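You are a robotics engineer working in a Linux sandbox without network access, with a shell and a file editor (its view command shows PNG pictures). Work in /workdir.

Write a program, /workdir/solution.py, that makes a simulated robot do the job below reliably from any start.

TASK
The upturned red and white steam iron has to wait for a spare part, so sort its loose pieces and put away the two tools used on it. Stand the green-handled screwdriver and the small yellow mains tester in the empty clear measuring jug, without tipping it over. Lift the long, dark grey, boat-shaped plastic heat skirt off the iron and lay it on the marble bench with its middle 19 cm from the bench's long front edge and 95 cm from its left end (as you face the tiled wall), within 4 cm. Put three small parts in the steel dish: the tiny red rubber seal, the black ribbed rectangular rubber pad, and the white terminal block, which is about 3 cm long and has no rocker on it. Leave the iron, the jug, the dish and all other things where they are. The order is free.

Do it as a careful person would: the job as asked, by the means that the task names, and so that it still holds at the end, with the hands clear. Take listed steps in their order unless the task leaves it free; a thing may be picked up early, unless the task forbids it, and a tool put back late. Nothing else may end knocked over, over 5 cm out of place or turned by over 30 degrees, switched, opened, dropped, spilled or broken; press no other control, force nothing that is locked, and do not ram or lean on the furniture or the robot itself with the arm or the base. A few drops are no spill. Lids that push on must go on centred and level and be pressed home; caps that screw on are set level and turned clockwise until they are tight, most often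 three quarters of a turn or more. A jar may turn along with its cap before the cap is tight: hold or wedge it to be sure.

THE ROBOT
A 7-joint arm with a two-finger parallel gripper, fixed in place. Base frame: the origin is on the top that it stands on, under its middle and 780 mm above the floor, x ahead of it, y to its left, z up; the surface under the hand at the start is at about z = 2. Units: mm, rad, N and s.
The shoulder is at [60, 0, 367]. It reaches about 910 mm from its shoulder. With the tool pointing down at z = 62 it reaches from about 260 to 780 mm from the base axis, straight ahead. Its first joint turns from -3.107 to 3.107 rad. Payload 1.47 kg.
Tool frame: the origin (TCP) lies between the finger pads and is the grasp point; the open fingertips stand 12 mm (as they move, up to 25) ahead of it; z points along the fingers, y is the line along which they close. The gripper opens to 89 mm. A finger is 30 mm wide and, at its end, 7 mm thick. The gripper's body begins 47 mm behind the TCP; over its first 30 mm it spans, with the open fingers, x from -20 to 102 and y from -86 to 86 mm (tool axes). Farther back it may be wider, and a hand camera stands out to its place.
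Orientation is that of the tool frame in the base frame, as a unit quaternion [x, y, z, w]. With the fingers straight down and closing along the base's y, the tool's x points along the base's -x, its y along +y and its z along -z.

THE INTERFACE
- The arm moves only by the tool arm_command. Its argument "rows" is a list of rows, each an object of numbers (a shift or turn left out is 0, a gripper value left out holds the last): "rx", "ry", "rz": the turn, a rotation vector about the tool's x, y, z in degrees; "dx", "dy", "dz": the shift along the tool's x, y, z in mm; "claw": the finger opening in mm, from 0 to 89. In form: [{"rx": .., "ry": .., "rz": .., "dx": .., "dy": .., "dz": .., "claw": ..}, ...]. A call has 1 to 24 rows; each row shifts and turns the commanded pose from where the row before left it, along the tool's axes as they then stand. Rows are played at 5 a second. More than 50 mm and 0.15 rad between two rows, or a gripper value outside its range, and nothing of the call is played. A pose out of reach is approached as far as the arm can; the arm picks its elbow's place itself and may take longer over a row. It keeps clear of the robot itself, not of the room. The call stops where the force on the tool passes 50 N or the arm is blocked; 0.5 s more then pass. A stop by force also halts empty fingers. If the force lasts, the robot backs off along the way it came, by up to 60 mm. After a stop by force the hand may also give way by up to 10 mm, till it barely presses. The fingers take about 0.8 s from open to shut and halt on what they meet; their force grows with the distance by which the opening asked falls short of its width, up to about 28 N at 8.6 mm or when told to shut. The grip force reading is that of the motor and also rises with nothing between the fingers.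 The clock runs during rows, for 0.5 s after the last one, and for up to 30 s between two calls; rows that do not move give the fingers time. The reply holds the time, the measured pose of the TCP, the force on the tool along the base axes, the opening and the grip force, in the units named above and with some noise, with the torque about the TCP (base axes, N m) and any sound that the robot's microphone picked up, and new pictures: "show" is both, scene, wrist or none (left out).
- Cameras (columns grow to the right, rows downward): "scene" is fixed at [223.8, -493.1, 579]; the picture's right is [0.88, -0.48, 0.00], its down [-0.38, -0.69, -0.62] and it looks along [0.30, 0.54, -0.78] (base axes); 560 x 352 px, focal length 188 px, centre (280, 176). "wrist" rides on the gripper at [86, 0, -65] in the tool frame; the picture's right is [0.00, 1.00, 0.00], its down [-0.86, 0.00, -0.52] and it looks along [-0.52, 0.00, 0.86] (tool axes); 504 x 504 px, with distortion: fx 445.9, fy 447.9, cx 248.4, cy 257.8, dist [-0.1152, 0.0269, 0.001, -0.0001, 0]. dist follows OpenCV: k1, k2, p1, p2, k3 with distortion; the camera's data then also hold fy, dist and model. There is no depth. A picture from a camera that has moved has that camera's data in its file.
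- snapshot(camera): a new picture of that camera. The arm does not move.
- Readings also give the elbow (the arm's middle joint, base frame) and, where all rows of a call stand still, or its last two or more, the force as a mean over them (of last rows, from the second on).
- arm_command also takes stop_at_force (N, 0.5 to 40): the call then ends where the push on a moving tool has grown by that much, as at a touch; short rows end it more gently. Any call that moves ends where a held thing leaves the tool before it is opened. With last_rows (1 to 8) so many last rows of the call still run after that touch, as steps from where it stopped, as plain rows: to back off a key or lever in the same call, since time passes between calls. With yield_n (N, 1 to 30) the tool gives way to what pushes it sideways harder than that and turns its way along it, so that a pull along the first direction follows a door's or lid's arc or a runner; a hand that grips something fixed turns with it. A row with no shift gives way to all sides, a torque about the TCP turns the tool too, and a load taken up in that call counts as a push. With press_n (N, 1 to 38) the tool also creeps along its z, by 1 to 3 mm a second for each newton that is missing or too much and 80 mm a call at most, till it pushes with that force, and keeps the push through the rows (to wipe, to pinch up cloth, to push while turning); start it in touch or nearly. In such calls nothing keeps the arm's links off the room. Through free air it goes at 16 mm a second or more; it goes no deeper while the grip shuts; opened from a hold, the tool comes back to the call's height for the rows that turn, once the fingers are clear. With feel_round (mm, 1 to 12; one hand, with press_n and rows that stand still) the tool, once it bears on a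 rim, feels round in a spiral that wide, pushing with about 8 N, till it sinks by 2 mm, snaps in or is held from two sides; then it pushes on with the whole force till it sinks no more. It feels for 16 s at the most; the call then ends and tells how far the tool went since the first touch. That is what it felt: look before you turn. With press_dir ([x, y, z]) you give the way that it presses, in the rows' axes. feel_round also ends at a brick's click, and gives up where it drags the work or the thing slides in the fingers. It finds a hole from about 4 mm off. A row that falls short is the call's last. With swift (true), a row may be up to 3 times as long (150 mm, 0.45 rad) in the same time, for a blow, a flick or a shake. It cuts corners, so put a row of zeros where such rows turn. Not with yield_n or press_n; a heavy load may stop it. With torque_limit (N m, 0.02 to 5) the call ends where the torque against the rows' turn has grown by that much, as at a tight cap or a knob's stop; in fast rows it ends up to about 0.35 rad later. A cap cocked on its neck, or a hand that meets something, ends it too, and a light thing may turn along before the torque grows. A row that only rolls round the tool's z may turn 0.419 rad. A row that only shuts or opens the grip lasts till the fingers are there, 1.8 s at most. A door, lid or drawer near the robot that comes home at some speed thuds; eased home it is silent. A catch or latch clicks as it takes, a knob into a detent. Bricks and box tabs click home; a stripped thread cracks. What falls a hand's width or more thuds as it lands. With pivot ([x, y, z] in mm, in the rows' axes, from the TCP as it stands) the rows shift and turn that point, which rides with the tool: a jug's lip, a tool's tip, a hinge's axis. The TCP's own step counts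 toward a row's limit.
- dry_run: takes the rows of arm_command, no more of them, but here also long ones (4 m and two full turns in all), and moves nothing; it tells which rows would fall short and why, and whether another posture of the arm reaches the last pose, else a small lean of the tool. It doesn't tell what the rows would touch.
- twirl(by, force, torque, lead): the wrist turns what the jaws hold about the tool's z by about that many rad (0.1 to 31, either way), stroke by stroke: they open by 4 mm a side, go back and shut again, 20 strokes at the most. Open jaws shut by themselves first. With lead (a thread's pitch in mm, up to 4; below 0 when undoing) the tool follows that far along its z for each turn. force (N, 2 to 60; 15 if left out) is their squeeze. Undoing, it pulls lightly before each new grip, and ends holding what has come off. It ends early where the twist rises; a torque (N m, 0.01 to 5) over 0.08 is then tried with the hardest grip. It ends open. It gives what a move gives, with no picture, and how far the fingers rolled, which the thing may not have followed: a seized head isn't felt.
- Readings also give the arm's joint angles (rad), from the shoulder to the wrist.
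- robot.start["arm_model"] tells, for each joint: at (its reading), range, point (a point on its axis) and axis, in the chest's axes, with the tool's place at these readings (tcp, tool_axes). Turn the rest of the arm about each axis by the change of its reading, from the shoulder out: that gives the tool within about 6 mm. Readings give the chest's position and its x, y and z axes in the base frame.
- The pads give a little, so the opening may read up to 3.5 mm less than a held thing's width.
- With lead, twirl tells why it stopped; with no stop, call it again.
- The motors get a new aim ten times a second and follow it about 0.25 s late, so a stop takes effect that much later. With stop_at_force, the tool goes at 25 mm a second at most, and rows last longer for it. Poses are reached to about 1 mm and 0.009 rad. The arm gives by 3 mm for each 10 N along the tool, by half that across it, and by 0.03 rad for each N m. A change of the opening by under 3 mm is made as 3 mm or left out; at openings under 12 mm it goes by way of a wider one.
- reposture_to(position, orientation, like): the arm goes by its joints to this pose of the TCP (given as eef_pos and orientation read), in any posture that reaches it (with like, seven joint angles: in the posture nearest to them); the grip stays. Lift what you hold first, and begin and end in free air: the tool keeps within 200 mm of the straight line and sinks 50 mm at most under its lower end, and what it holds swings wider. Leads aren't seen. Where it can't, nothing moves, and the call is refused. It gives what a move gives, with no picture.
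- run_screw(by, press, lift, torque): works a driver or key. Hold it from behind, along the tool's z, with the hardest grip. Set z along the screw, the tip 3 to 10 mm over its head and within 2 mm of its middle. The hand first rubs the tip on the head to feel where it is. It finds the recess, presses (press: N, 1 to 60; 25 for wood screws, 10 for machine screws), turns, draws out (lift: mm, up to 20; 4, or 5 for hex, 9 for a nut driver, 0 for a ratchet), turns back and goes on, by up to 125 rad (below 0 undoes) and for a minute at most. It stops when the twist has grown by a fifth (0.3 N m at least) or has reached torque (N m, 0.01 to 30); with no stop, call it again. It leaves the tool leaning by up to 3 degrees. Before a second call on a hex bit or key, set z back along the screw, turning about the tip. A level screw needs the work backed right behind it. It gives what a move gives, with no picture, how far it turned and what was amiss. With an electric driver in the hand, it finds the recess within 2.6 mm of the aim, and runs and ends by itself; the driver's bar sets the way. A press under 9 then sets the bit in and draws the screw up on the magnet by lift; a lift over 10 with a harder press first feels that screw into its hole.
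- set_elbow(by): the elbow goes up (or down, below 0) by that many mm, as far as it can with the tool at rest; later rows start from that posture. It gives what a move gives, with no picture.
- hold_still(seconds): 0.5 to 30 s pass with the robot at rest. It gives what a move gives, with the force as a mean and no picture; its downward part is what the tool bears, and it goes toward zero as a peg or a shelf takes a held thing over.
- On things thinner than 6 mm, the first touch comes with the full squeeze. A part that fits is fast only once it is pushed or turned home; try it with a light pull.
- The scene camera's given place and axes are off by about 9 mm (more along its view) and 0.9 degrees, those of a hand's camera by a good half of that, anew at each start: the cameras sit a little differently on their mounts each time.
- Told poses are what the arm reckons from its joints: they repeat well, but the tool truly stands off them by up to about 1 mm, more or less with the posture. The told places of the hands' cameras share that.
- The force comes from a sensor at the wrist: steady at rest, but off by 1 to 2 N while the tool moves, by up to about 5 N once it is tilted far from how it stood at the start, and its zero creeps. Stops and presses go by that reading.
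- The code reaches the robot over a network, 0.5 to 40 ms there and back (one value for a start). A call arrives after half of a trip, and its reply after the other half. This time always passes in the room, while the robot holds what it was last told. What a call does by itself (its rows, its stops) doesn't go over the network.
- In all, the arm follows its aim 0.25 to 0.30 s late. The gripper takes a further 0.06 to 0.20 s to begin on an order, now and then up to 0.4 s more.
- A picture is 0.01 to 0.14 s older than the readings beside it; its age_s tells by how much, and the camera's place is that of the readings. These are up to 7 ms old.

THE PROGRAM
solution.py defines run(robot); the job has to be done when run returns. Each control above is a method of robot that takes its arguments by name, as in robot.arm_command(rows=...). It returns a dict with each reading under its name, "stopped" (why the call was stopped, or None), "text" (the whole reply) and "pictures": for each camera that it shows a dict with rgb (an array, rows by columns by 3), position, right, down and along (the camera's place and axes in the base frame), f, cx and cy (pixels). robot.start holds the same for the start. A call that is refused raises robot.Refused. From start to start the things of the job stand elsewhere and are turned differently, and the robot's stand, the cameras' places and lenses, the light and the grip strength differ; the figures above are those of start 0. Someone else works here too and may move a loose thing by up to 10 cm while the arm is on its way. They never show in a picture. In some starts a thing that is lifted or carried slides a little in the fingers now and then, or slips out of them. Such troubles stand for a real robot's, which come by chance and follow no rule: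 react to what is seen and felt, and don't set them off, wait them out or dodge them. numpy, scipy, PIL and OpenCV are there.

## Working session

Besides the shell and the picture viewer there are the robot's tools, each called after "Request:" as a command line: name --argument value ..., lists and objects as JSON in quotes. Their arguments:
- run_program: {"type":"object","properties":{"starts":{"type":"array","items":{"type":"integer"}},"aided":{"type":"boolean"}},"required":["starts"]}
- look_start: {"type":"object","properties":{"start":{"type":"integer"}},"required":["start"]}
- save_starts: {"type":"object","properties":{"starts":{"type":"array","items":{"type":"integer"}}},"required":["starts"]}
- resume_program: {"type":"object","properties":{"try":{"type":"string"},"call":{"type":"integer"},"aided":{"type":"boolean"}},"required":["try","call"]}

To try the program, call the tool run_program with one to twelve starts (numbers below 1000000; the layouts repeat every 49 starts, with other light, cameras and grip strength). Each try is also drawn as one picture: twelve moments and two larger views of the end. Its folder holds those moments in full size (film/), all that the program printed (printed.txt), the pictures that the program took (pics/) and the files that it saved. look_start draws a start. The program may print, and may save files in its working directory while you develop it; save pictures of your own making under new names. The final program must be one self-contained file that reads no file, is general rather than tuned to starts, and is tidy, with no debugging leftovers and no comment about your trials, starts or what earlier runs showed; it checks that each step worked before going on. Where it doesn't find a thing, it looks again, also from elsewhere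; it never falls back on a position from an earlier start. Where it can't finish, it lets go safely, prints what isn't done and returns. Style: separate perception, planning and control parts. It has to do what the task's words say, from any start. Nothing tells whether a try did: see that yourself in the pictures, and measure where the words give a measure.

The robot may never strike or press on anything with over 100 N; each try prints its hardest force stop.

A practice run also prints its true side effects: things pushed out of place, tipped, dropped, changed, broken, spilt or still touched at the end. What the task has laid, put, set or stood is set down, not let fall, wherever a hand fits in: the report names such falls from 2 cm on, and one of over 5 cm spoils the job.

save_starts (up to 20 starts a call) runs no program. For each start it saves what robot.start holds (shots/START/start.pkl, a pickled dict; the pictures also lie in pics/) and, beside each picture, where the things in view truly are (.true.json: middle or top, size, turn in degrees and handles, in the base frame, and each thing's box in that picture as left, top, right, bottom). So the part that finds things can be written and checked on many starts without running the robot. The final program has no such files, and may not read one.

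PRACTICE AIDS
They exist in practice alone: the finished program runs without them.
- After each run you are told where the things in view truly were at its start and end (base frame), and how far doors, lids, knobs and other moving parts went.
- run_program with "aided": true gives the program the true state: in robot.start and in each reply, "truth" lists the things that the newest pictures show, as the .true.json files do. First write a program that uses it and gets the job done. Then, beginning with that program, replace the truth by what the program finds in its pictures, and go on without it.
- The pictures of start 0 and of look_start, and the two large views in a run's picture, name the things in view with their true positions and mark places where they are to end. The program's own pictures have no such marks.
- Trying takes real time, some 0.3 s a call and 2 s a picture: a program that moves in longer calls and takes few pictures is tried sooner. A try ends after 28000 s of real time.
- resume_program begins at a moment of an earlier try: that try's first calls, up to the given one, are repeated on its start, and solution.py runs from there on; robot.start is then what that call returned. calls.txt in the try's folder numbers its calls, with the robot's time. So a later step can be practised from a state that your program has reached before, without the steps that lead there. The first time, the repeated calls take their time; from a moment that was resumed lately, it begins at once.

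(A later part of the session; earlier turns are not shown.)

View /workdir/view/seq.png

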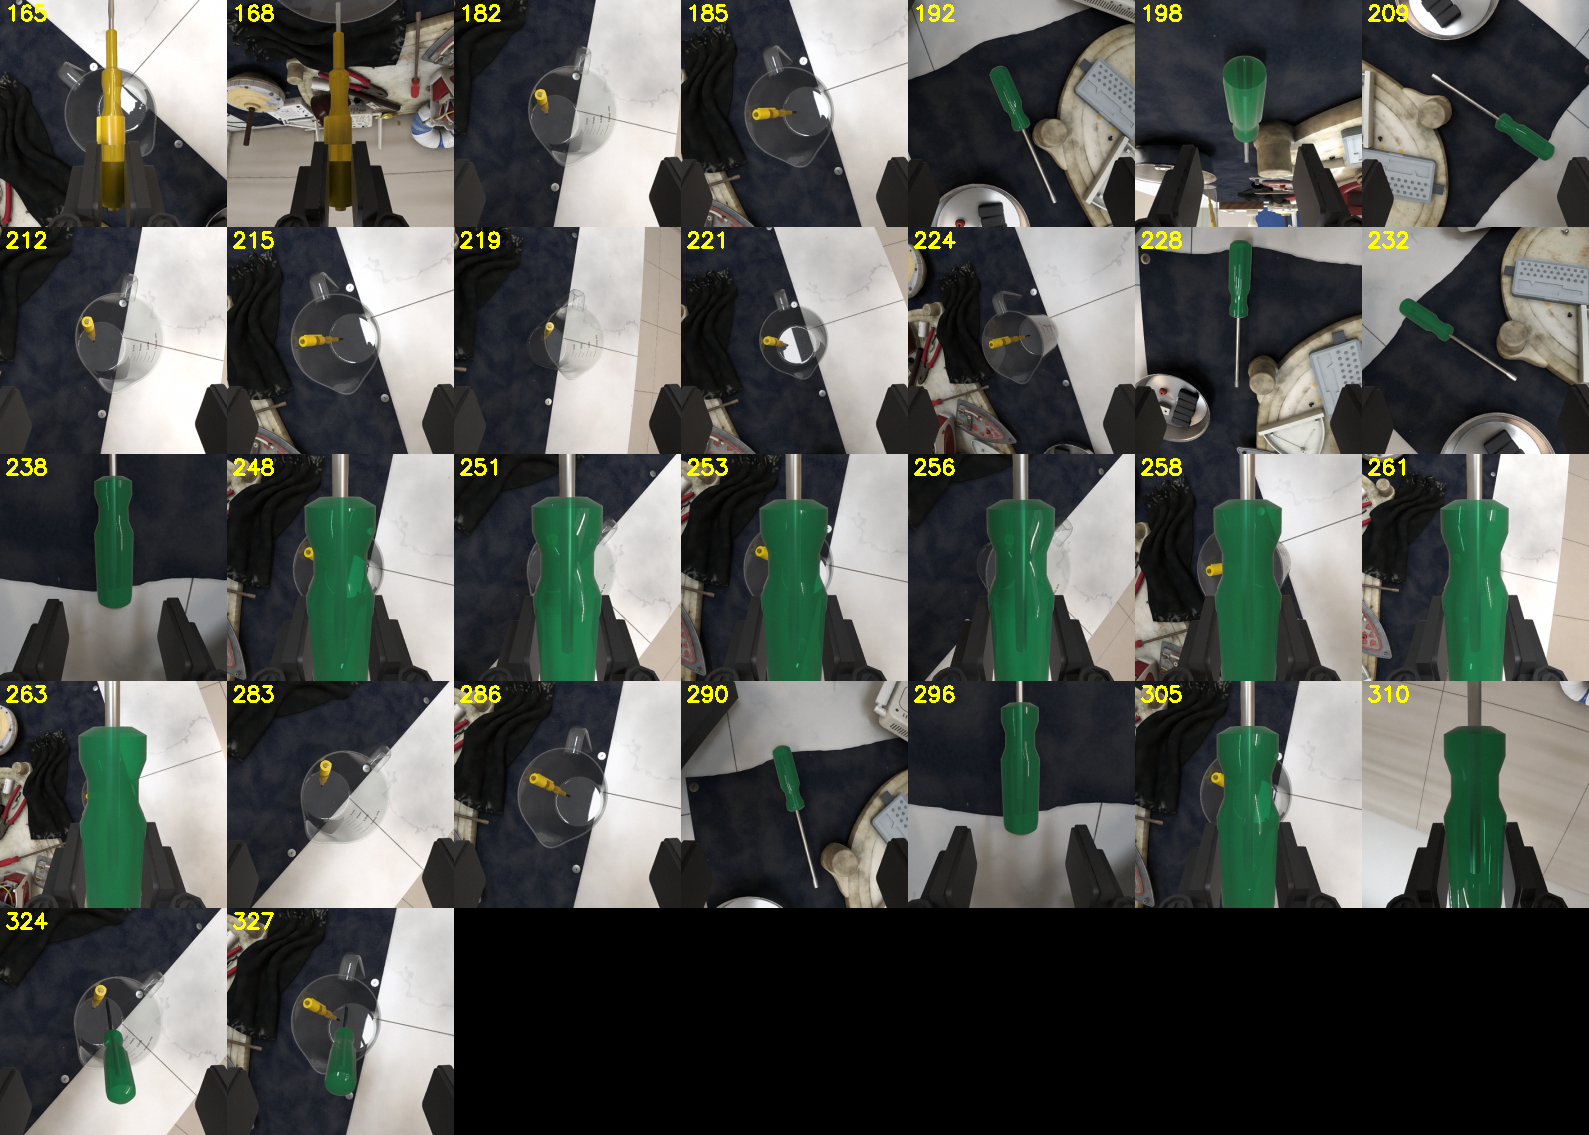

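```bash
cd /workdir; cat dev/parts/10_camera.py
```

```text
# ======================================================================================
# Perception: cameras
# ======================================================================================

OUT_OF_VIEW = -1e4


class Mount:
    """How the hand camera truly sits, found from features matched between its pictures."""

    SPREAD = np.array([4.0] * 3 + [0.007] * 3)

    def __init__(self):
        self.error = np.zeros(6)
        self.offset = Pose(np.zeros(3), np.eye(3))
        self.seen = []
        self.matches = []
        self.sift = cv2.SIFT_create(900, contrastThreshold=0.02)

    def learn(self, view):
        grey = cv2.cvtColor(view.rgb, cv2.COLOR_RGB2GRAY)
        keys, words = self.sift.detectAndCompute(grey, view.inner.astype(np.uint8))
        if len(keys) < 20:
            return
        rays = view.own_rays([k.pt for k in keys])
        known = len(self.matches)
        for other, other_rays, other_words in self.seen:
            if np.linalg.norm(view.told.p - other.p) < 30:
                continue
            pairs = [(a.queryIdx, a.trainIdx)
                     for a, b in cv2.BFMatcher().knnMatch(words, other_words, k=2)
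                     if a.distance < 0.75 * b.distance]
            if len(pairs) >= 8:
                i, j = np.array(pairs).T
                step = view.told.inverse() * other
                miss = self._ray_miss(self.offset, step.p, step.R, rays[i], other_rays[j])
                good = np.flatnonzero(np.abs(miss) < 0.027)[:80]
                if len(good) >= 8:
                    self.matches += [(step.p, step.R, rays[i[k]], other_rays[j[k]], 8 / (8 + len(good))) for k in good]
        self.seen.append((view.told, rays, words))
        if len(self.matches) > known:
            self._solve(view.K[0, 0])

    @staticmethod
    def _ray_miss(offset, shift, rotation, first, second):
        """By what angle matched rays fail to meet, where the told camera has moved so between them."""
        u, v = first @ offset.R.T, (rotation @ (second @ offset.R.T)[..., None])[..., 0]
        base = unit(shift + rotation @ offset.p - offset.p)
        bu, bv = np.cross(base, u), np.cross(base, v)
        return (bu * v).sum(1) / np.sqrt((bu ** 2 + bv ** 2).sum(1))

    def _solve(self, focal):
        *matches, weight = (np.array(column) for column in zip(*self.matches))

        def offset(x):
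            return Pose(x[:3] * self.SPREAD[:3], turn(x[3:] * self.SPREAD[3:]))

        def residuals(x, scale):
            miss = focal * self._ray_miss(offset(x), *matches) / scale
            return np.concatenate([x, 2 * scale * np.sign(miss) * np.sqrt(weight * np.log1p(miss ** 2))])

        for scale in (4.0, 1.0):
            self.error = optimize.least_squares(residuals, self.error, args=(scale,), max_nfev=15).x
        self.offset = offset(self.error)


class View:
    """One picture of the hand camera, with its camera model."""

    def __init__(self, picture, mount, opening):
        self.rgb = np.ascontiguousarray(picture["rgb"])
        axes = np.column_stack([picture["right"], picture["down"], picture["along"]])
        self.told = Pose(np.array(picture["position"], float), Rotation.from_matrix(axes).as_matrix())
        self.K = np.array([[picture["f"], 0, picture["cx"]],
                           [0, picture.get("fy", picture["f"]), picture["cy"]], [0, 0, 1.0]])
        self.dist = np.array(picture.get("dist", np.zeros(5)), float)
        self.mount = mount
        self.edge_fields = {}
        self.clear = ~self._robot_mask(opening)

    def _robot_mask(self, opening):
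        """Where the fingers and the robot's stand hide the bench."""
        tip = fingertip_reach(opening) + 4
        fingers = [[(x, side * (opening / 2 + y), z) for x in (-20, 20)
                    for y, z in ((-5, tip), (12, tip), (19, tip - 14), (-5, -25), (45, -25))] for side in (-1, 1)]
        outlines = [self._pixels(HAND_CAMERA.inverse()(finger), limit=np.inf) for finger in fingers]
        return self.covered_by(outlines + [self.project(BASE_PLATE), self.project(COLUMN)])

    def covered_by(self, outlines):
        """A mask of the convex hulls of these sets of pixels."""
        mask = np.zeros(self.rgb.shape[:2], np.uint8)
        for pixels in outlines:
            pixels = pixels[pixels[:, 0] > OUT_OF_VIEW]
            if len(pixels) > 2:
                cv2.fillConvexPoly(mask, cv2.convexHull(pixels.round().astype(np.int32)), 1)
        return mask > 0

    @property
    def pose(self):
        return self.told * self.mount.offset

    @cached_property
    def smooth(self):
        return cv2.GaussianBlur(self.rgb.astype(np.float32), (0, 0), 0.9)

    @cached_property
    def light(self):
        return self.smooth.mean(2)

    @cached_property
    def inner(self):
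        """The clear part of the picture, less a small border."""
        return ndimage.binary_erosion(self.clear, iterations=3)

    def _pixels(self, local, limit=1.2):
        depth = np.maximum(local[..., 2], 1e-3)
        x, y = local[..., 0] / depth, local[..., 1] / depth
        r2 = x * x + y * y
        k1, k2, p1, p2, _ = self.dist
        near = np.minimum(r2, 1.2)
        bend = 1 + near * (k1 + near * k2)
        u = self.K[0, 0] * (x * bend + 2 * p1 * x * y + p2 * (r2 + 2 * x * x)) + self.K[0, 2]
        v = self.K[1, 1] * (y * bend + 2 * p2 * x * y + p1 * (r2 + 2 * y * y)) + self.K[1, 2]
        lost = (local[..., 2] < 1) | (r2 > limit)
        return np.where(lost[..., None], OUT_OF_VIEW, np.stack([u, v], -1))

    def project(self, points):
        return self._pixels(self.pose.inverse()(points))

    def contains(self, pixels):
        rows, cols = self.inner.shape
        return self.inner[np.clip(pixels[..., 1], 0, rows - 1).astype(int),
                          np.clip(pixels[..., 0], 0, cols - 1).astype(int)]

    def shows(self, points):
        """Which of the points lie in the picture and not behind the robot."""
        return self.contains(self.project(points))

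    def own_rays(self, pixels):
        pixels = np.asarray(pixels, np.float64).reshape(-1, 1, 2)
        flat = cv2.undistortPoints(pixels, self.K, self.dist).reshape(-1, 2)
        return unit(np.column_stack([flat, np.ones(len(flat))]))

    def rays(self, pixels):
        return self.own_rays(pixels) @ self.pose.R.T

    def on_plane(self, pixels, z):
        """Where the pixels' rays meet the level plane at height z."""
        rays, eye = self.rays(pixels), self.pose.p
        return eye + rays * ((z - eye[2]) / np.minimum(rays[:, 2:], -1e-3))

    def sample(self, image, points):
        return read_at(image, self.project(points))

    def grain(self, point):
        """The size of a pixel at the point, in mm."""
        return float(np.linalg.norm(point - self.pose.p)) / self.K[0, 0]


def read_at(image, pixels):
    pixels = pixels.astype(np.float32)
    flat = pixels.ndim == 2
    values = cv2.remap(image, pixels[None] if flat else pixels, None, cv2.INTER_LINEAR,
                       borderMode=cv2.BORDER_REPLICATE)
    return values[0] if flat else values


class Chart:
    """A level grid of points along the axes of a frame, to redraw pictures as seen from above."""

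    def __init__(self, frame, low, high, step):
        self.frame, self.low, self.step = frame, np.array(low[:2], float), step
        x, y = np.meshgrid(np.arange(low[0], high[0], step), np.arange(low[1], high[1], step))
        self.ground = frame(np.dstack([x, y, np.zeros_like(x)]))
        self.shape = x.shape

    @classmethod
    def around(cls, points, margin, step):
        points = np.atleast_2d(points)
        return cls(upright((0, 0, 0), 0), points.min(0) - margin, points.max(0) + margin, step)

    def at(self, z):
        return self.ground + z * UP

    def cells(self, points):
        return (self.frame.inverse()(points)[..., :2] - self.low) / self.step


def meeting_point(eyes, rays):
    """The point nearest to all rays, and the most by which it misses one."""
    across = [np.eye(3) - np.outer(r, r) for r in rays]
    point = np.linalg.lstsq(sum(across), sum(a @ e for a, e in zip(across, eyes)), rcond=None)[0]
    return point, max(np.linalg.norm(a @ (point - e)) for a, e in zip(across, eyes))
```

```bash
cd /workdir; cat dev/parts/50_plan.py
```

```text
# ======================================================================================
# Planning: views, grasps, set-downs and the routes between them
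# ======================================================================================

UPRIGHT_REACH = 710.0    # how far from the shoulder the hand gets to the bench with its fingers straight down
TIP_CLEARANCE = -0.3     # the closed fingertips just brush the ground, for the deepest grip on flat things


@dataclass
class Reach:
    """A straight move of the hand from `hover` to `pose`, and the posture at its start."""
    cost: float
    pose: Pose
    hover: Pose
    opening: float
    width: float = 0.0
    load: list = field(default_factory=list)
    away: Pose = None
    q: np.ndarray = None


def pinch_pose(centre, closing, tilt, ground, height, width, opening, roll=0.0):
    """The hand with its lowest fingertip corner at the ground and `centre` between the pads.

    A positive tilt points the fingers toward the camera's side, which raises the camera.
    """
    forward = np.cross(closing, -UP)
    R = frame_from(np.sin(tilt) * forward - np.cos(tilt) * UP, forward)
    sign, slant = (1.0 if tilt >= 0 else -1.0), max(abs(tilt), 1e-4)
    over = height - TIP_CLEARANCE
    far = min(over / np.tan(slant), FINGER_WIDTH / np.cos(slant) - over * np.tan(slant))
    corner = at_height(centre, ground + TIP_CLEARANCE) - sign * forward * (far - over * np.tan(slant)) / 2
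    pose = Pose(corner - R @ [-sign * FINGER_WIDTH / 2, 0, fingertip_reach(width)], R)
    rolled = turn(forward * roll)
    pose = Pose(centre + rolled @ (pose.p - centre), rolled @ R)
    bottom = lowest(placed(pose, finger_boxes(width) + finger_boxes(opening)))
    return pose.shifted(rolled @ UP * (ground + TIP_CLEARANCE - bottom) / np.cos(roll))


def backed_off(pose, distance):
    return pose.shifted(-distance * pose.R[:, 2])


def grasp(cost, hand, opening, width, lift=55.0):
    return Reach(cost, hand, backed_off(hand, 80), opening, width, away=hand.shifted(lift * UP))


def part_grasps(pose, size):
    """Ways to pinch a small part that lies at the pose, each with how little it is liked."""
    length, width, height = size
    yaw, ground = bearing(pose.R[:, 0]), pose.p[2]
    # Cost, closing direction, the span between the fingers, and the part's extent across them.
    if length == width:
        lines = [(0.0, yaw + a * DEG, length, 0.0) for a in range(0, 180, 15)]
    else:
        lines = [(0.0, yaw + np.pi / 2, width, length), (0.6 if length < 50 else 3.0, yaw, length, width)]
        lines += [(1.5, yaw + np.pi / 2 + a * DEG, width + 7, length) for a in (-14, 14)]
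    rolls = (0, -4, 4, -8, 8) if length > 50 else (0, -6, 6)
    tilts = range(-48, 49, 8) if height > 9 else range(-32, 33, 8)
    out = []
    for (cost, angle, span, extent), flip, tilt, roll, (tight, spare), slide in itertools.product(
            lines, (0, np.pi), tilts, rolls, ((0.0, 22), (1.0, 12), (2.5, 7)), (0, -0.55, 0.55, -1, 1)):
        if span * abs(np.sin(roll * DEG)) > 0.45 * height or (slide and extent < 50 and abs(tilt) > height):
            continue
        opening = min(WIDE_OPEN, span + spare)
        centre = pose.p + height / 2 * UP + slide * min(10 + extent / 5, 22) * heading(angle + np.pi / 2)
        hand = pinch_pose(centre, heading(angle + flip), tilt * DEG, ground, 0.85 * height, span, opening, roll * DEG)
        out.append(grasp(cost + tight + (tilt / 24) ** 2 + abs(roll) / 4 + 1.5 * abs(slide), hand, opening,
                         width if span == width + 7 else span))
    return out


def part_drags(pose, size, obstacles):
    """Ways to slide a cramped part into the open under the shut fingertips; it follows at about half their speed."""
    top, around = pose.p + size[2] * UP, obstacles.near(pose.p, 140)
    around = spatial.cKDTree(np.vstack([around[around[:, 2] < 50], top + 999])[:, :2])
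    out = []
    for azimuth, beyond in itertools.product(np.arange(0, 360, 10) * DEG, (15, 11, 7, 3, 0)):
        way, stroke = heading(azimuth), min(2 * beyond + size[1], 36)
        midway, end, farther = around.query([(top + ahead * way)[:2] for ahead in (0.3 * stroke, 0.6 * stroke, 45)])[0]
        cramped = max(0.0, 42 - midway, 45 - end) / 3 + max(0.0, 50 - farther) / 6
        for side in (1, -1):
            hand = Pose(top + (FINGER_WIDTH / 2 - beyond) * way + fingertip_reach(0) * UP, frame_from(-UP, side * way))
            out.append(Reach(cramped + (15 - beyond) / 8, hand, backed_off(hand, 60), 0.0,
                             away=hand.shifted(stroke * way)))
    return out


def part_pulls(pose, size, shoulder):
    """Ways to draw a part that lies too far out toward the arm, under the edge of the shut and slanted fingertips."""
    inward = unit(at_height(shoulder - pose.p, 0))
    out = []
    for x, y, tilt in itertools.product(np.linspace(-1, 1, 9), np.linspace(-1, 1, 5), np.array([36, 44, 52]) * DEG):
        spot = pose([x * (size[0] / 2 - 5), y * (size[1] / 2 - 5), size[2]])
        R = frame_from(-np.sin(tilt) * inward - np.cos(tilt) * UP, -inward)
        hand = Pose(spot - R @ [-FINGER_WIDTH / 2, 0, fingertip_reach(0)], R)
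        cost = ((spot - pose.p) @ inward + abs(np.cross(spot - pose.p, inward)[2])) / 6
        out.append(Reach(cost, hand, hand.shifted(50 * UP + 25 * inward), 0.0, away=hand.shifted(55 * inward)))
    return out


def tool_grasps(tool, pose, for_jug=True):
    """Ways to take a lying tool by its handle; for the jug the fingers have to be slanted toward its tip."""
    along = unit(at_height(pose.R[:, 0], 0))
    ground, width = pose.p[2] - tool.radius, 2 * tool.radius
    leans = tool.leans if for_jug else (0, 15, -15, 30, -30, 45, -45)
    places = ((0, tool.grip_at), (3, 1.5 * tool.grip_at)) if for_jug else ((0, 42), (0.5, 62), (1, 22))
    rolls = [(2.4 * rank, roll) for rank, most in enumerate(tool.rolls) for roll in {most, -most}]
    out = []
    for (rank, lean), (off, place), (skew, roll), side, (tight, spare) in itertools.product(
            enumerate(leans), places, rolls, (1, -1), ((0, 22), (1, 12))):
        hand = pinch_pose(pose([place, 0, 0]), side * np.cross(along, UP), side * (lean or 0.1) * DEG,
                          ground, tool.radius, width, width + spare, roll * DEG)
        out.append(grasp(0.4 * rank + off + skew + tight, hand, width + spare, width))
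    return out


# Where the skirt's walls are tall enough to pinch: how little that is liked, which side, and how far along.
SKIRT_PINCHES = ((0, -1, -12.0), (0.6, -1, -33.0), (1.2, -1, 9.0), (2.5, -1, -56.0), (3.5, -1, 32.0),
                 (5, 1, -52.0), (5.5, 1, -66.0))


def skirt_grasps(pose):
    """Ways to pinch one of the skirt's side walls, best near the balance point."""
    out = []
    for (cost, side, x), flip, tilt, roll in itertools.product(
            SKIRT_PINCHES, (1, -1), (0, -8, 8, -20, 20, -32, 32), (0, -4, 4, -9, 9)):
        if side > 0 and (abs(tilt) > 8 or roll):        # the lower wall holds only in a square grip
            continue
        wall = SKIRT_OUTLINE[side * SKIRT_OUTLINE[:, 1] > 20][::side]
        before, here, after = np.interp([x - 12, x, x + 12], wall[:, 0], wall[:, 1])
        normal = unit([-(after - before) / 24, 1, 0])
        centre = np.array([x, here - 4.5 * side, SKIRT_FLOOR + 6.3])
        hand = pose * pinch_pose(centre, flip * normal, tilt * DEG, SKIRT_FLOOR + 1.3, 10, 6, 28, roll * DEG)
        out.append(grasp(cost + abs(tilt) / 6 + abs(roll) / 3, hand, 28.0, 5.0, lift=40.0))
    return out


def snag_risk(way, snags):
    """How much of the places where the fingertips met something before the fingers would pass through again."""
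    risk = 0.0
    for points in snags:
        x, y, z = np.abs(way.pose.inverse()(points)).T
        risk += np.mean((x < FINGER_WIDTH / 2 + 2) & (np.abs(y - way.opening / 2 - 6) < 8) & (z < 60))
    return risk


def correction(thing, planned, seen):
    """The small move that takes a thing from where it was thought to lie to where it is seen."""
    if thing in PARTS:
        spin = 0.0 if thing is SEAL else wrap(bearing(seen.R[:, 0]) - bearing(planned.R[:, 0]), np.pi)
        seen = Pose(seen.p, turn(UP * spin) @ planned.R)
    return seen * planned.inverse()


def dish_set_downs(part, held, width, dish, taken, size=None):
    """Ways to set a held part on the dish's floor, off the `taken` points and with room left for the rest."""
    load, opening = placed(held, part.boxes(size)), min(WIDE_OPEN, width + 9)
    corners, half = box_points(part.boxes(size), 40), np.array(size or part.size)[:2] / 2
    spots = dish.p + np.vstack([ring(r, DISH_FLOOR_HEIGHT + 1, 10) for r in (12, 22, 30, 38)])
    room = DISH_FLOOR + 2 - np.hypot(*(spots - dish.p).T[:2])
    if len(taken):
        room = np.minimum(room, spatial.cKDTree(taken[:, :2]).query(spots[:, :2])[0])
    out = []
    for spot, yaw in itertools.product(spots[room >= min(half[1], room.max())], np.arange(0, 360, 30) * DEG):
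        goal = upright(spot, yaw)
        if np.hypot(*(goal(corners) - dish.p).T[:2]).max() > DISH_FLOOR - 4:
            continue
        hand = goal * held.inverse()
        crowd = max(0.0, 7 - gap_to_points(placed(hand, finger_boxes(opening) + load), taken)) ** 2 / 10
        apart = np.linalg.norm(np.maximum(np.abs(goal.inverse()(spots)[:, :2]) - half, 0), axis=1)
        cramped = max(0.0, 32 - np.minimum(room, apart).max()) / 5 * (part is not PARTS[-1])
        out.append(Reach(crowd + cramped, hand, hand.shifted(UP * (DISH_HEIGHT - DISH_FLOOR_HEIGHT + 18)),
                         opening, width, load))
    return out


# How a tool may stand in the jug: how little that is liked, its tip's place along and across the way it leans,
# and how far out its top is. Let go close to the wall, a tool stays as steep as it was stood.
STANCES = {SCREWDRIVER: ((0, -2, 0, 39), (0.3, -20, 0, 39), (0.5, -8, 20, 38), (0.5, -8, -20, 38)),
           TESTER: ((0, 14, 0, 45.5), (0.6, 8, 0, 44), (1.6, 12, 0, 40), (3, -2, 0, 28), (4, -12, 0, 8))}


def jug_set_downs(tool, held, jug, taken):
    """Ways to stand a held tool tip down on the jug's floor, leaning toward the wall that will carry it."""
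    load = placed(held, tool.boxes())
    tall = tool.length > JUG_HEIGHT
    out = []
    for (cost, foot, aside, top), azimuth in itertools.product(STANCES[tool], np.arange(0, 360, 30) * DEG):
        way = heading(azimuth)
        tip = jug.p + foot * way + aside * np.cross(UP, way) + 4 * UP
        up = unit(jug.p + top * way + (4 + min(JUG_HEIGHT, tool.length)) * UP - tip)
        sweeps = (JUG_HEIGHT * up, JUG_HEIGHT * UP, -JUG_FLOOR * way)
        handle = gap_to_segment(tip + (tool.length - tool.coloured) * up, tip + tool.length * up, taken) - tool.radius
        crowd = max(0.0, 14 - min(gap_to_segment(tip, tip + sweep, taken) for sweep in sweeps)) / 4
        crowd += max(0.0, 12 - handle) / 2
        toward_handle = max(0.0, way @ jug.R[:, 0]) if tall else 0.0
        for spin in np.arange(0, 360, 20) * DEG:
            hand = tool.standing(tip, up, heading(spin)) * held.inverse()
            off_lean = 1 - way @ unit(at_height(hand.R[:, 2], 0) + 1e-6)
            if hand.R[2, 2] < 0.1:
                out.append(Reach(cost + crowd + 0.5 * off_lean + 0.3 * toward_handle, hand,
                                 hand.shifted(UP * (JUG_HEIGHT + 20)), 2 * tool.radius + 11, 2 * tool.radius, load,
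                                 hand.shifted(-45 * hand.R[:, 2] + 25 * UP)))
    return out


def tool_lay_downs(tool, held, bench, obstacles, shoulder):
    """Ways to lay a held tool on a bare stretch of the bench, with room for the hand behind its handle."""
    load, width = placed(held, tool.boxes()), 2 * tool.radius
    around = spatial.cKDTree(np.vstack([obstacles.points[obstacles.points[:, 2] < 220], BASE_PLATE])[:, :2])
    needed = np.linspace((-110, 0, 0), (tool.length, 0, 0), 14)
    out = []
    for x, y, swing in itertools.product(range(100, 800, 50), range(70, 450, 40), (0, -40, 40, -80, 80)):
        spot = bench.edge([x, y, 0])
        goal = upright(at_height(spot, bench.ground(spot) + tool.radius), bearing(spot - shoulder) + swing * DEG)
        room = around.query(goal(needed)[:, :2])[0].min()
        if room > 30 and bench.edge.inverse()(goal(needed[-1]))[1] > 70:
            hand = goal * held.inverse()
            cost = max(0.0, 80 - room) / 10 + abs(flat_distance(spot, shoulder) - 480) / 100 + abs(swing) / 80
            out.append(Reach(cost, hand, hand.shifted(70 * UP), width + 14, width, load))
    return out


def skirt_set_downs(held, corner):
    """Ways to lay the held skirt along the bench with its middle on the asked place."""
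    load = placed(held, SKIRT.boxes())
    out = []
    for back, flip, skew in itertools.product((4, 12, 22), (0, np.pi), (0, -6, 6)):
        goal = corner * upright((SKIRT_FROM_LEFT, SKIRT_FROM_FRONT - back, 0.5), flip + skew * DEG)
        hand = goal * held.inverse()
        reach_in = corner.inverse()(goal(SKIRT_OUTLINE))[:, 1].max() - SKIRT_FROM_FRONT
        out.append(Reach(back / 10 + max(0.0, reach_in - 60) / 4, hand, hand.shifted(60 * UP), 22.0, 5.0, load))
    return out


def camera_way(cost, eye, target, right):
    hand = Pose(eye, frame_from(target - eye, right)) * HAND_CAMERA.inverse()
    return Reach(cost, hand, hand, WIDE_OPEN)


def close_views(target, distance, shoulder, sway):
    """Ways to aim the hand camera at the target from above, swayed to one side by that many degrees."""
    outward = unit(at_height(target - shoulder, 0))
    leans = ((0, 6), (0.3, 15), (0.5, -6), (1.2, 24), (1.5, -16), (2.5, 33), (4, 42))
    out = []
    for (cost, lean), roll in itertools.product(leans, range(-180, 180, 30)):
        along = unit(np.tan(lean * DEG) * outward + np.tan(sway * DEG) * np.cross(UP, outward) - UP)
        out.append(camera_way(cost + abs(roll) / 180, target - distance * along, target,
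                              heading(bearing(outward) + (roll - 90) * DEG)))
    return out


# Bearing, radius, lean and roll of the survey's views. Those that may be near the wall come last,
# and the changing roll and lean let the camera's mount be worked out.
SURVEY_STOPS = ((20, 560, 2, 0), (-5, 560, 2, 15), (-30, 560, 2, -15), (-55, 560, 2, 0), (-80, 560, 2, 0),
                (-55, 510, -16, 35), (-20, 510, -16, -35), (15, 510, -16, 35), (50, 510, -16, -35),
                (66, 560, 2, 0), (42, 560, 2, 20))


def wide_view(shoulder, azimuth, radius, lean, roll):
    """The hand camera high over the bench, at that bearing and radius from the shoulder."""
    eye = at_height(shoulder + radius * heading(azimuth * DEG), 580)
    along = np.tan(lean * DEG) * heading(azimuth * DEG) - UP
    return camera_way(0.0, eye, eye + along, heading((azimuth + roll - 90) * DEG))


def corner_views(edge, shoulder, distance, swing):
    """Ways to look from in front of the bench at its front edge, that far to the left of the robot."""
    target = edge([-distance, 50, 0])
    out = []
    for extra, radius, roll in itertools.product((0, 12, 24, 36), (430, 380), (0, -25, 25, -50, 50)):
        eye = at_height(shoulder + radius * heading(bearing(edge.R[:, 0]) - (swing - extra) * DEG), 560)
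        right = heading(bearing(target - eye) + (roll - 90) * DEG)
        out.append(camera_way(extra / 12 + abs(roll) / 40, eye, target, right))
    return out


class Planner:
    """Picks among ways of reaching something, and finds a clear route there."""

    def __init__(self, kinematics):
        self.kinematics = kinematics

    @staticmethod
    def travel(a, b):
        return float(np.abs(a - b) @ [0.5, 0.3, 0.3, 0.3, 0.35, 0.25, 0.2])

    def choose(self, ways, obstacles, q_now, need=3.0, wish=12.0, most=3):
        """The best few ways that the arm can follow with at least the needed clearance."""
        ways = sorted((w for w in ways if self.kinematics.may_reach(w.pose)), key=lambda w: w.cost)
        good = []
        while ways and not (len(good) >= most and ways[0].cost > good[0].cost - 0.8):
            batch = []
            while ways and len(batch) < 40:
                way = ways.pop(0)
                gap = self.hand_gap(way, obstacles, need, wish)
                if gap >= need:
                    batch.append(replace(way, cost=way.cost + 3 * (1 - gap / wish) ** 2))
            good = sorted(good + self._with_postures(batch, obstacles, q_now), key=lambda w: w.cost)
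        return good[:most]

    @staticmethod
    def hand_gap(way, obstacles, need, wish=12.0):
        steps = int(np.linalg.norm(way.hover.p - way.pose.p) / 18) + 1
        gap = wish
        for share in np.linspace(0, 1, steps):
            gap = min(gap, obstacles.hand_gap(way.pose.toward(way.hover, share), way.opening, way.load, wish))
            if gap < need:
                return gap
        for share in (0.4, 1.0) if way.away is not None else ():
            gap = min(gap, obstacles.hand_gap(way.pose.toward(way.away, share), way.opening, (), wish))
        return gap

    def _with_postures(self, ways, obstacles, q_now):
        kinematics = self.kinematics
        pairs = [(way, q) for way, found in zip(ways, kinematics.postures([w.pose for w in ways])) for q in found]
        if not pairs:
            return []
        hovering, arrived = kinematics.descend([way.hover for way, _ in pairs], [q for _, q in pairs])
        out = []
        for (way, q), above, good in zip(pairs, hovering, arrived):
            if good and np.abs(above - q).max() < 1.0 and min(
                    obstacles.arm_gap(kinematics, q), obstacles.arm_gap(kinematics, above)) > 5:
                strain = max(kinematics.strain(q), kinematics.strain(above))
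                out.append(replace(way, q=above, cost=way.cost + strain + 0.5 * self.travel(q_now, above)))
        return out

    def route(self, start, goal, obstacles, opening, load, margin):
        """Postures from start to goal between which the arm may go by its joints, or None."""
        def gap(q):
            pose = self.kinematics.pose(q)
            floor = lowest(placed(pose, finger_boxes(opening) + list(load)))
            hand, arm = obstacles.hand_gap(pose, opening, load, margin), obstacles.arm_gap(self.kinematics, q)
            return pose.p, min(hand, arm + 8, floor)

        def roomy(q):
            """Clear by the margin, or by less only on the way out of or into a tight end."""
            p, room = gap(q)
            return room >= min([margin] + [own - 2 + 0.1 * np.linalg.norm(p - end) for end, own in ends])

        def clear(a, b):
            if (id(a), id(b)) not in verdicts:
                shares = np.linspace(0, 1, int(np.abs(a - b).max() / 0.05) + 2)
                verdicts[id(a), id(b)] = all(roomy(a + (b - a) * s) for s in sorted(shares, key=lambda s: abs(s - 0.5)))
            return verdicts[id(a), id(b)]

        ends, verdicts = [gap(start), gap(goal)], {}
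        firsts, lasts = [start] + self._raised(start), [goal] + self._raised(goal)
        for i, j in sorted(itertools.product(range(len(firsts)), range(len(lasts))), key=lambda ij: (max(ij), sum(ij))):
            stops = [start] + [firsts[i]] * (i > 0) + [lasts[j]] * (j > 0) + [goal]
            if all(clear(a, b) for a, b in zip(stops, stops[1:])):
                return stops
        return None

    def _raised(self, q):
        """The posture with the hand ever higher, and at last drawn in over the arm's own middle reach."""
        pose = self.kinematics.pose(q)
        outward = unit(at_height(pose.p - self.kinematics.shoulder, 0))
        middle = np.sign(480 - flat_distance(pose.p, self.kinematics.shoulder)) * outward
        poses = [pose.shifted(rise * (UP + 0.2 * middle)) for rise in (35, 80, 140, 220)]
        raised, arrived = self.kinematics.descend(poses, q)
        high = np.array([q[0] + q[2], -0.1, 0, 1.7, 0, 1.3, np.clip(q[6] + q[4], self.kinematics.low[6],
                                                                      self.kinematics.high[6])])
        return list(raised[arrived]) + [high]
```

```bash
cd /workdir; cat dev/parts/00_head.py dev/parts/05_models.py
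```

```text
"""Tidy up round the upturned steam iron.

The seal, the terminal block and the rubber pad go into the steel dish, the two tools are
stood in the measuring jug, and the heat skirt is laid at a measured place on the bench.

Parts: geometry helpers, perception, planning, control, and the job that ties them together.
Units are mm, rad and N in the robot's base frame, where the bench top is z = 0.
"""
import itertools
from dataclasses import dataclass, field, replace
from functools import cached_property

import cv2
import numpy as np
from scipy import ndimage, optimize, spatial
from scipy.spatial.transform import Rotation

# ======================================================================================
# Geometry helpers
# ======================================================================================

UP = np.array([0.0, 0.0, 1.0])
DEG = np.pi / 180


def unit(v):
    v = np.asarray(v, float)
    return v / np.linalg.norm(v, axis=-1, keepdims=True)


def turn(rotvec):
    return cv2.Rodrigues(np.asarray(rotvec, float))[0]


def rotvec_of(matrix):
    return Rotation.from_matrix(matrix).as_rotvec()


def heading(angle):
    return np.array([np.cos(angle), np.sin(angle), 0.0])


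def bearing(v):
    return float(np.arctan2(v[1], v[0]))


def at_height(p, z):
    return np.array([p[0], p[1], z], float)


def flat_distance(a, b):
    return float(np.hypot(a[0] - b[0], a[1] - b[1]))


def wrap(angle, period=2 * np.pi):
    return (angle + period / 2) % period - period / 2


def frame_from(z, x):
    """Axes (as columns) with the given z, and an x as near to the given one as can be."""
    z = unit(z)
    x = unit(x - z * np.dot(x, z))
    return np.column_stack([x, np.cross(z, x), z])


@dataclass
class Pose:
    p: np.ndarray
    R: np.ndarray

    def __call__(self, points):
        return np.asarray(points, float) @ self.R.T + self.p

    def __mul__(self, other):
        return Pose(self(other.p), self.R @ other.R)

    def inverse(self):
        return Pose(-self.R.T @ self.p, self.R.T)

    def shifted(self, by):
        return Pose(self.p + by, self.R)

    def toward(self, other, share):
        step = rotvec_of(self.R.T @ other.R) * share
        return Pose(self.p + (other.p - self.p) * share, self.R @ turn(step))

    def angle_to(self, other):
        return float(np.linalg.norm(rotvec_of(self.R.T @ other.R)))


def upright(p, yaw):
    return Pose(np.array(p, float), turn(UP * yaw))


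# ======================================================================================
# The hand and the things of the job, as shapes in their own frames
# ======================================================================================

HAND_CAMERA = Pose(np.array([86.0, 0.0, -65.0]), frame_from([-0.516, 0, 0.8566], [0, 1.0, 0]))
FINGER_WIDTH = 30.0
WIDE_OPEN = 89.0
MAT_TOP = 2.0


def fingertip_reach(opening):
    """How far the fingertips stand ahead of the TCP; they swing forward as they close."""
    return float(np.interp(opening, [0, 15, 30, 45, 60, 75, 89], [25, 25, 24.3, 22.8, 20.4, 16.8, 12]))


def box(x, y, z):
    """A box from its spans along the three axes: (pose of its middle, half sizes)."""
    spans = np.array([x, y, z], float)
    return Pose(spans.mean(1), np.eye(3)), np.abs(spans[:, 1] - spans[:, 0]) / 2


def finger_boxes(opening):
    tip, half = fingertip_reach(opening), opening / 2
    return [box((-15, 15), (side * half, side * (half + thick)), (tip - back, tip - front))
            for side in (-1, 1) for thick, front, back in ((7, 0, 10), (13, 10, 46))]


def fingertip_points(opening):
    return np.array([(x, side * (opening / 2 + y), fingertip_reach(opening))
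                     for x in np.linspace(-14, 14, 5) for side in (-1, 1) for y in (1, 6)])


def palm_boxes(opening):
    knuckle = 56 + opening / 3
    slant = turn([0, -31 * DEG, 0])
    return [box((-10, 10), (-opening / 2 - 28, opening / 2 + 28), (-36, fingertip_reach(opening) - 48)),
            box((-9, 9), (-knuckle, knuckle), (-60 - opening / 3, -34 - opening / 6)),
            box((-26, 26), (-49, 49), (-85, -47)),
            box((-38, 38), (-52, 52), (-185, -85)),
            box((-58, -30), (-18, 18), (-122, -82)),
            (Pose(np.array([89.0, 0, -83]), slant), np.array([15.0, 22, 15])),
            box((30, 80), (-12, 12), (-120, -82))]


@dataclass(frozen=True)
class Part:
    """A small part: a block of this length, width and height, with its origin under its middle."""
    name: str
    colour: str
    size: tuple
    toppled: tuple = ()     # its sizes when it lies on another side
    chamfer: float = 1.0
    profile: tuple = ()     # (radius, height) of a round part
    look_from = 270.0

    @property
    def middle(self):
        return self.size[2] / 2 * UP

    def boxes(self, size=None):
        length, width, height = size or self.size
        return [box((-length / 2, length / 2), (-width / 2, width / 2), (0, height))]

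    def corners(self, size=None):
        length, width, height = size or self.size
        if self.profile:
            lying = np.vstack([ring(radius, z, 2.5) for radius, z in self.profile])
            return lying if length == width else lying[:, [0, 2, 1]] + (0, -width / 2, height / 2)
        cut = np.array([length, width, height]) / 2 - self.chamfer * (1 - np.eye(3))
        return np.vstack([cut * signs for signs in itertools.product((-1, 1), repeat=3)]) + height / 2 * UP


@dataclass(frozen=True)
class Tool:
    """A hand tool along its own x, from the handle's end (the origin) to the tip."""
    name: str
    colour: str
    length: float
    handle: tuple       # (place along the tool, radius) of the coloured part
    grip_at: float
    leans: tuple        # how far the fingers may slant toward its tip, and to its sides; best first
    rolls: tuple
    look_from = 330.0

    @property
    def middle(self):
        return np.array([0.35 * self.length, 0, 0])

    @property
    def coloured(self):
        return self.handle[-1][0]

    @property
    def radius(self):
        return max(r for _, r in self.handle)

    def boxes(self, size=None):
        thick, r = max(x for x, r in self.handle if r > 0.7 * self.radius), self.radius
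        return [box((0, thick), (-r, r), (-r, r)), box((thick, self.length), (-3, 3), (-3, 3))]

    def standing(self, tip, up, facing):
        """Its pose on its tip, with the handle toward `up` and its own y toward `facing`."""
        return Pose(tip + self.length * up, np.roll(frame_from(-up, facing), 1, axis=1))

    def corners(self):
        """Points round the coloured part as it lies on the ground."""
        return np.array([(x, r * np.cos(a), self.radius + r * np.sin(a))
                         for x, r in self.handle for a in np.arange(0, 360, 30) * DEG])


@dataclass(frozen=True)
class Body:
    """A larger thing, with its origin under its middle."""
    name: str
    height: float
    radius: float
    look_from: float
    shape: tuple

    @property
    def middle(self):
        return 0.7 * self.height * UP

    def boxes(self, size=None):
        return [box(*spans) for spans in self.shape]


SEAL = Part("red rubber seal", "red", (13.4, 13.4, 7.0), ((13.4, 7.0, 13.4),),
            profile=((6.5, 0), (7, 2), (7, 4), (5, 7)))
BLOCK = Part("white terminal block", "white", (26.0, 17.0, 11.0), ((26.0, 11.0, 17.0), (17.0, 11.0, 26.0)))
PAD = Part("black rubber pad", "black", (80.0, 36.0, 12.0), ((80.0, 12.0, 36.0),), chamfer=2.5)
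TESTER = Tool("yellow mains tester", "yellow", 131.0, ((0, 6), (3, 6.7), (48, 6.7), (78, 5.5), (106, 3)),
              17.0, (35, 30, 40, 25, 45, 20), (0, 5))
SCREWDRIVER = Tool("green screwdriver", "green", 231.0, ((0, 9), (5, 14.5), (70, 14.5), (102, 14), (107, 11)),
                   45.0, (30, 20, 40, 10, 0), (0, 12, 22))

DISH_RIM, DISH_HEIGHT, DISH_FLOOR, DISH_FLOOR_HEIGHT = 74.5, 42.0, 62.0, 14.0
JUG_RIM, JUG_FLOOR, JUG_HEIGHT = 59.5, 47.0, 145.0
JUG_SPOUT, JUG_HANDLE = 73.0, 100.0

# The skirt: origin under the middle of its length, x toward the nose, z up out of its tray.
SKIRT_OUTLINE = np.array([
    (-121, 0, 5), (-121, 52, 5), (-111, 58, 12), (-95, 61, 12), (-75, 62.5, 12), (-47, 63.5, 12),
    (-27, 63, 12), (0, 61, 5), (25, 55.5, 5), (46, 50, 5), (73, 40, 5), (84, 36, 14), (105, 24.5, 15),
    (122, 13.5, 17), (127.5, 0, 17), (122, -13, 17), (95, -29.5, 15), (74, -40, 14), (45, -51.5, 14),
    (19, -58.5, 14), (0, -61, 14), (-23, -63.5, 14), (-49, -64, 14), (-75, -63.5, 14), (-99, -62, 14),
    (-111, -60, 14), (-121, -53, 5)], float)
SKIRT_RINGS = ((35.3, 2.0, 2, 10.7), (44.0, -12.8, 2, 6.7), (-52.5, 4.5, 2, 8.8), (-70.3, -5.3, 4, 7.5),
               (101.5, 0.3, 6, 10.2), (-88.7, 19.8, 7, 4.0), (-88.7, -20.3, 7, 4.0))
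SKIRT_FLOOR = 2.5

DISH = Body("steel dish", DISH_HEIGHT, DISH_RIM, 290.0, ())
JUG = Body("measuring jug", JUG_HEIGHT, JUG_RIM, 310.0, ())
SKIRT = Body("heat skirt", 18.0, 128.0, 350.0,
             (((-127, 20), (-64, 64), (0, 18)), ((20, 75), (-56, 56), (0, 18)), ((75, 127), (-38, 38), (0, 20))))

PARTS, TOOLS = (PAD, BLOCK, SEAL), (TESTER, SCREWDRIVER)
WORK_DEPTH = 900.0      # the hand goes no farther than this from the front edge toward the wall
SKIRT_FROM_FRONT, SKIRT_FROM_LEFT, SKIRT_TOLERANCE = 190.0, 950.0, 40.0


def vessel_for(thing):
    return DISH if thing in PARTS else JUG if thing in TOOLS else None


def ring(radius, z, spacing=6.0):
    angles = np.linspace(0, 2 * np.pi, max(6, int(2 * np.pi * radius / spacing)), endpoint=False)
    return np.column_stack([radius * np.cos(angles), radius * np.sin(angles), np.full(len(angles), z)])


def box_points(boxes, spacing=8.0):
    """Points all over the faces of the boxes."""
    out = []
    for pose, half in boxes:
        ticks = [np.linspace(-h, h, int(2 * h / spacing) + 2) for h in half]
        grid = np.stack(np.meshgrid(*ticks), -1).reshape(-1, 3)
        out.append(pose(grid[(np.abs(grid) >= half - 1e-6).any(1)]))
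    return np.vstack(out)


def placed(pose, boxes):
    return [(pose * own, half) for own, half in boxes]


# The robot's own base plate and column, and the mast behind them.
BASE_PLATE = box_points([box((-125, 150), (-125, 225), (0, 100))], 20)
COLUMN = np.vstack([ring(62, z, 20) + [60, 0, 0] for z in range(100, 440, 20)])
MAST = np.array([-95.0, 180.0])


def dish_points(pose):
    return pose(np.vstack([ring(np.interp(z, [DISH_FLOOR_HEIGHT, DISH_HEIGHT], [DISH_FLOOR + 2, DISH_RIM]), z)
                           for z in np.linspace(4, DISH_HEIGHT, 6)]))


def jug_points(pose):
    wall = [ring(np.interp(z, [0, JUG_HEIGHT], [JUG_FLOOR, JUG_RIM]), z) for z in np.linspace(5, JUG_HEIGHT, 11)]
    extras = box_points([box((JUG_RIM, JUG_HANDLE), (-11, 11), (30, 136)),
                         box((-JUG_SPOUT, -JUG_RIM), (-14, 14), (130, JUG_HEIGHT))], 12)
    return pose(np.vstack(wall + [extras]))
```

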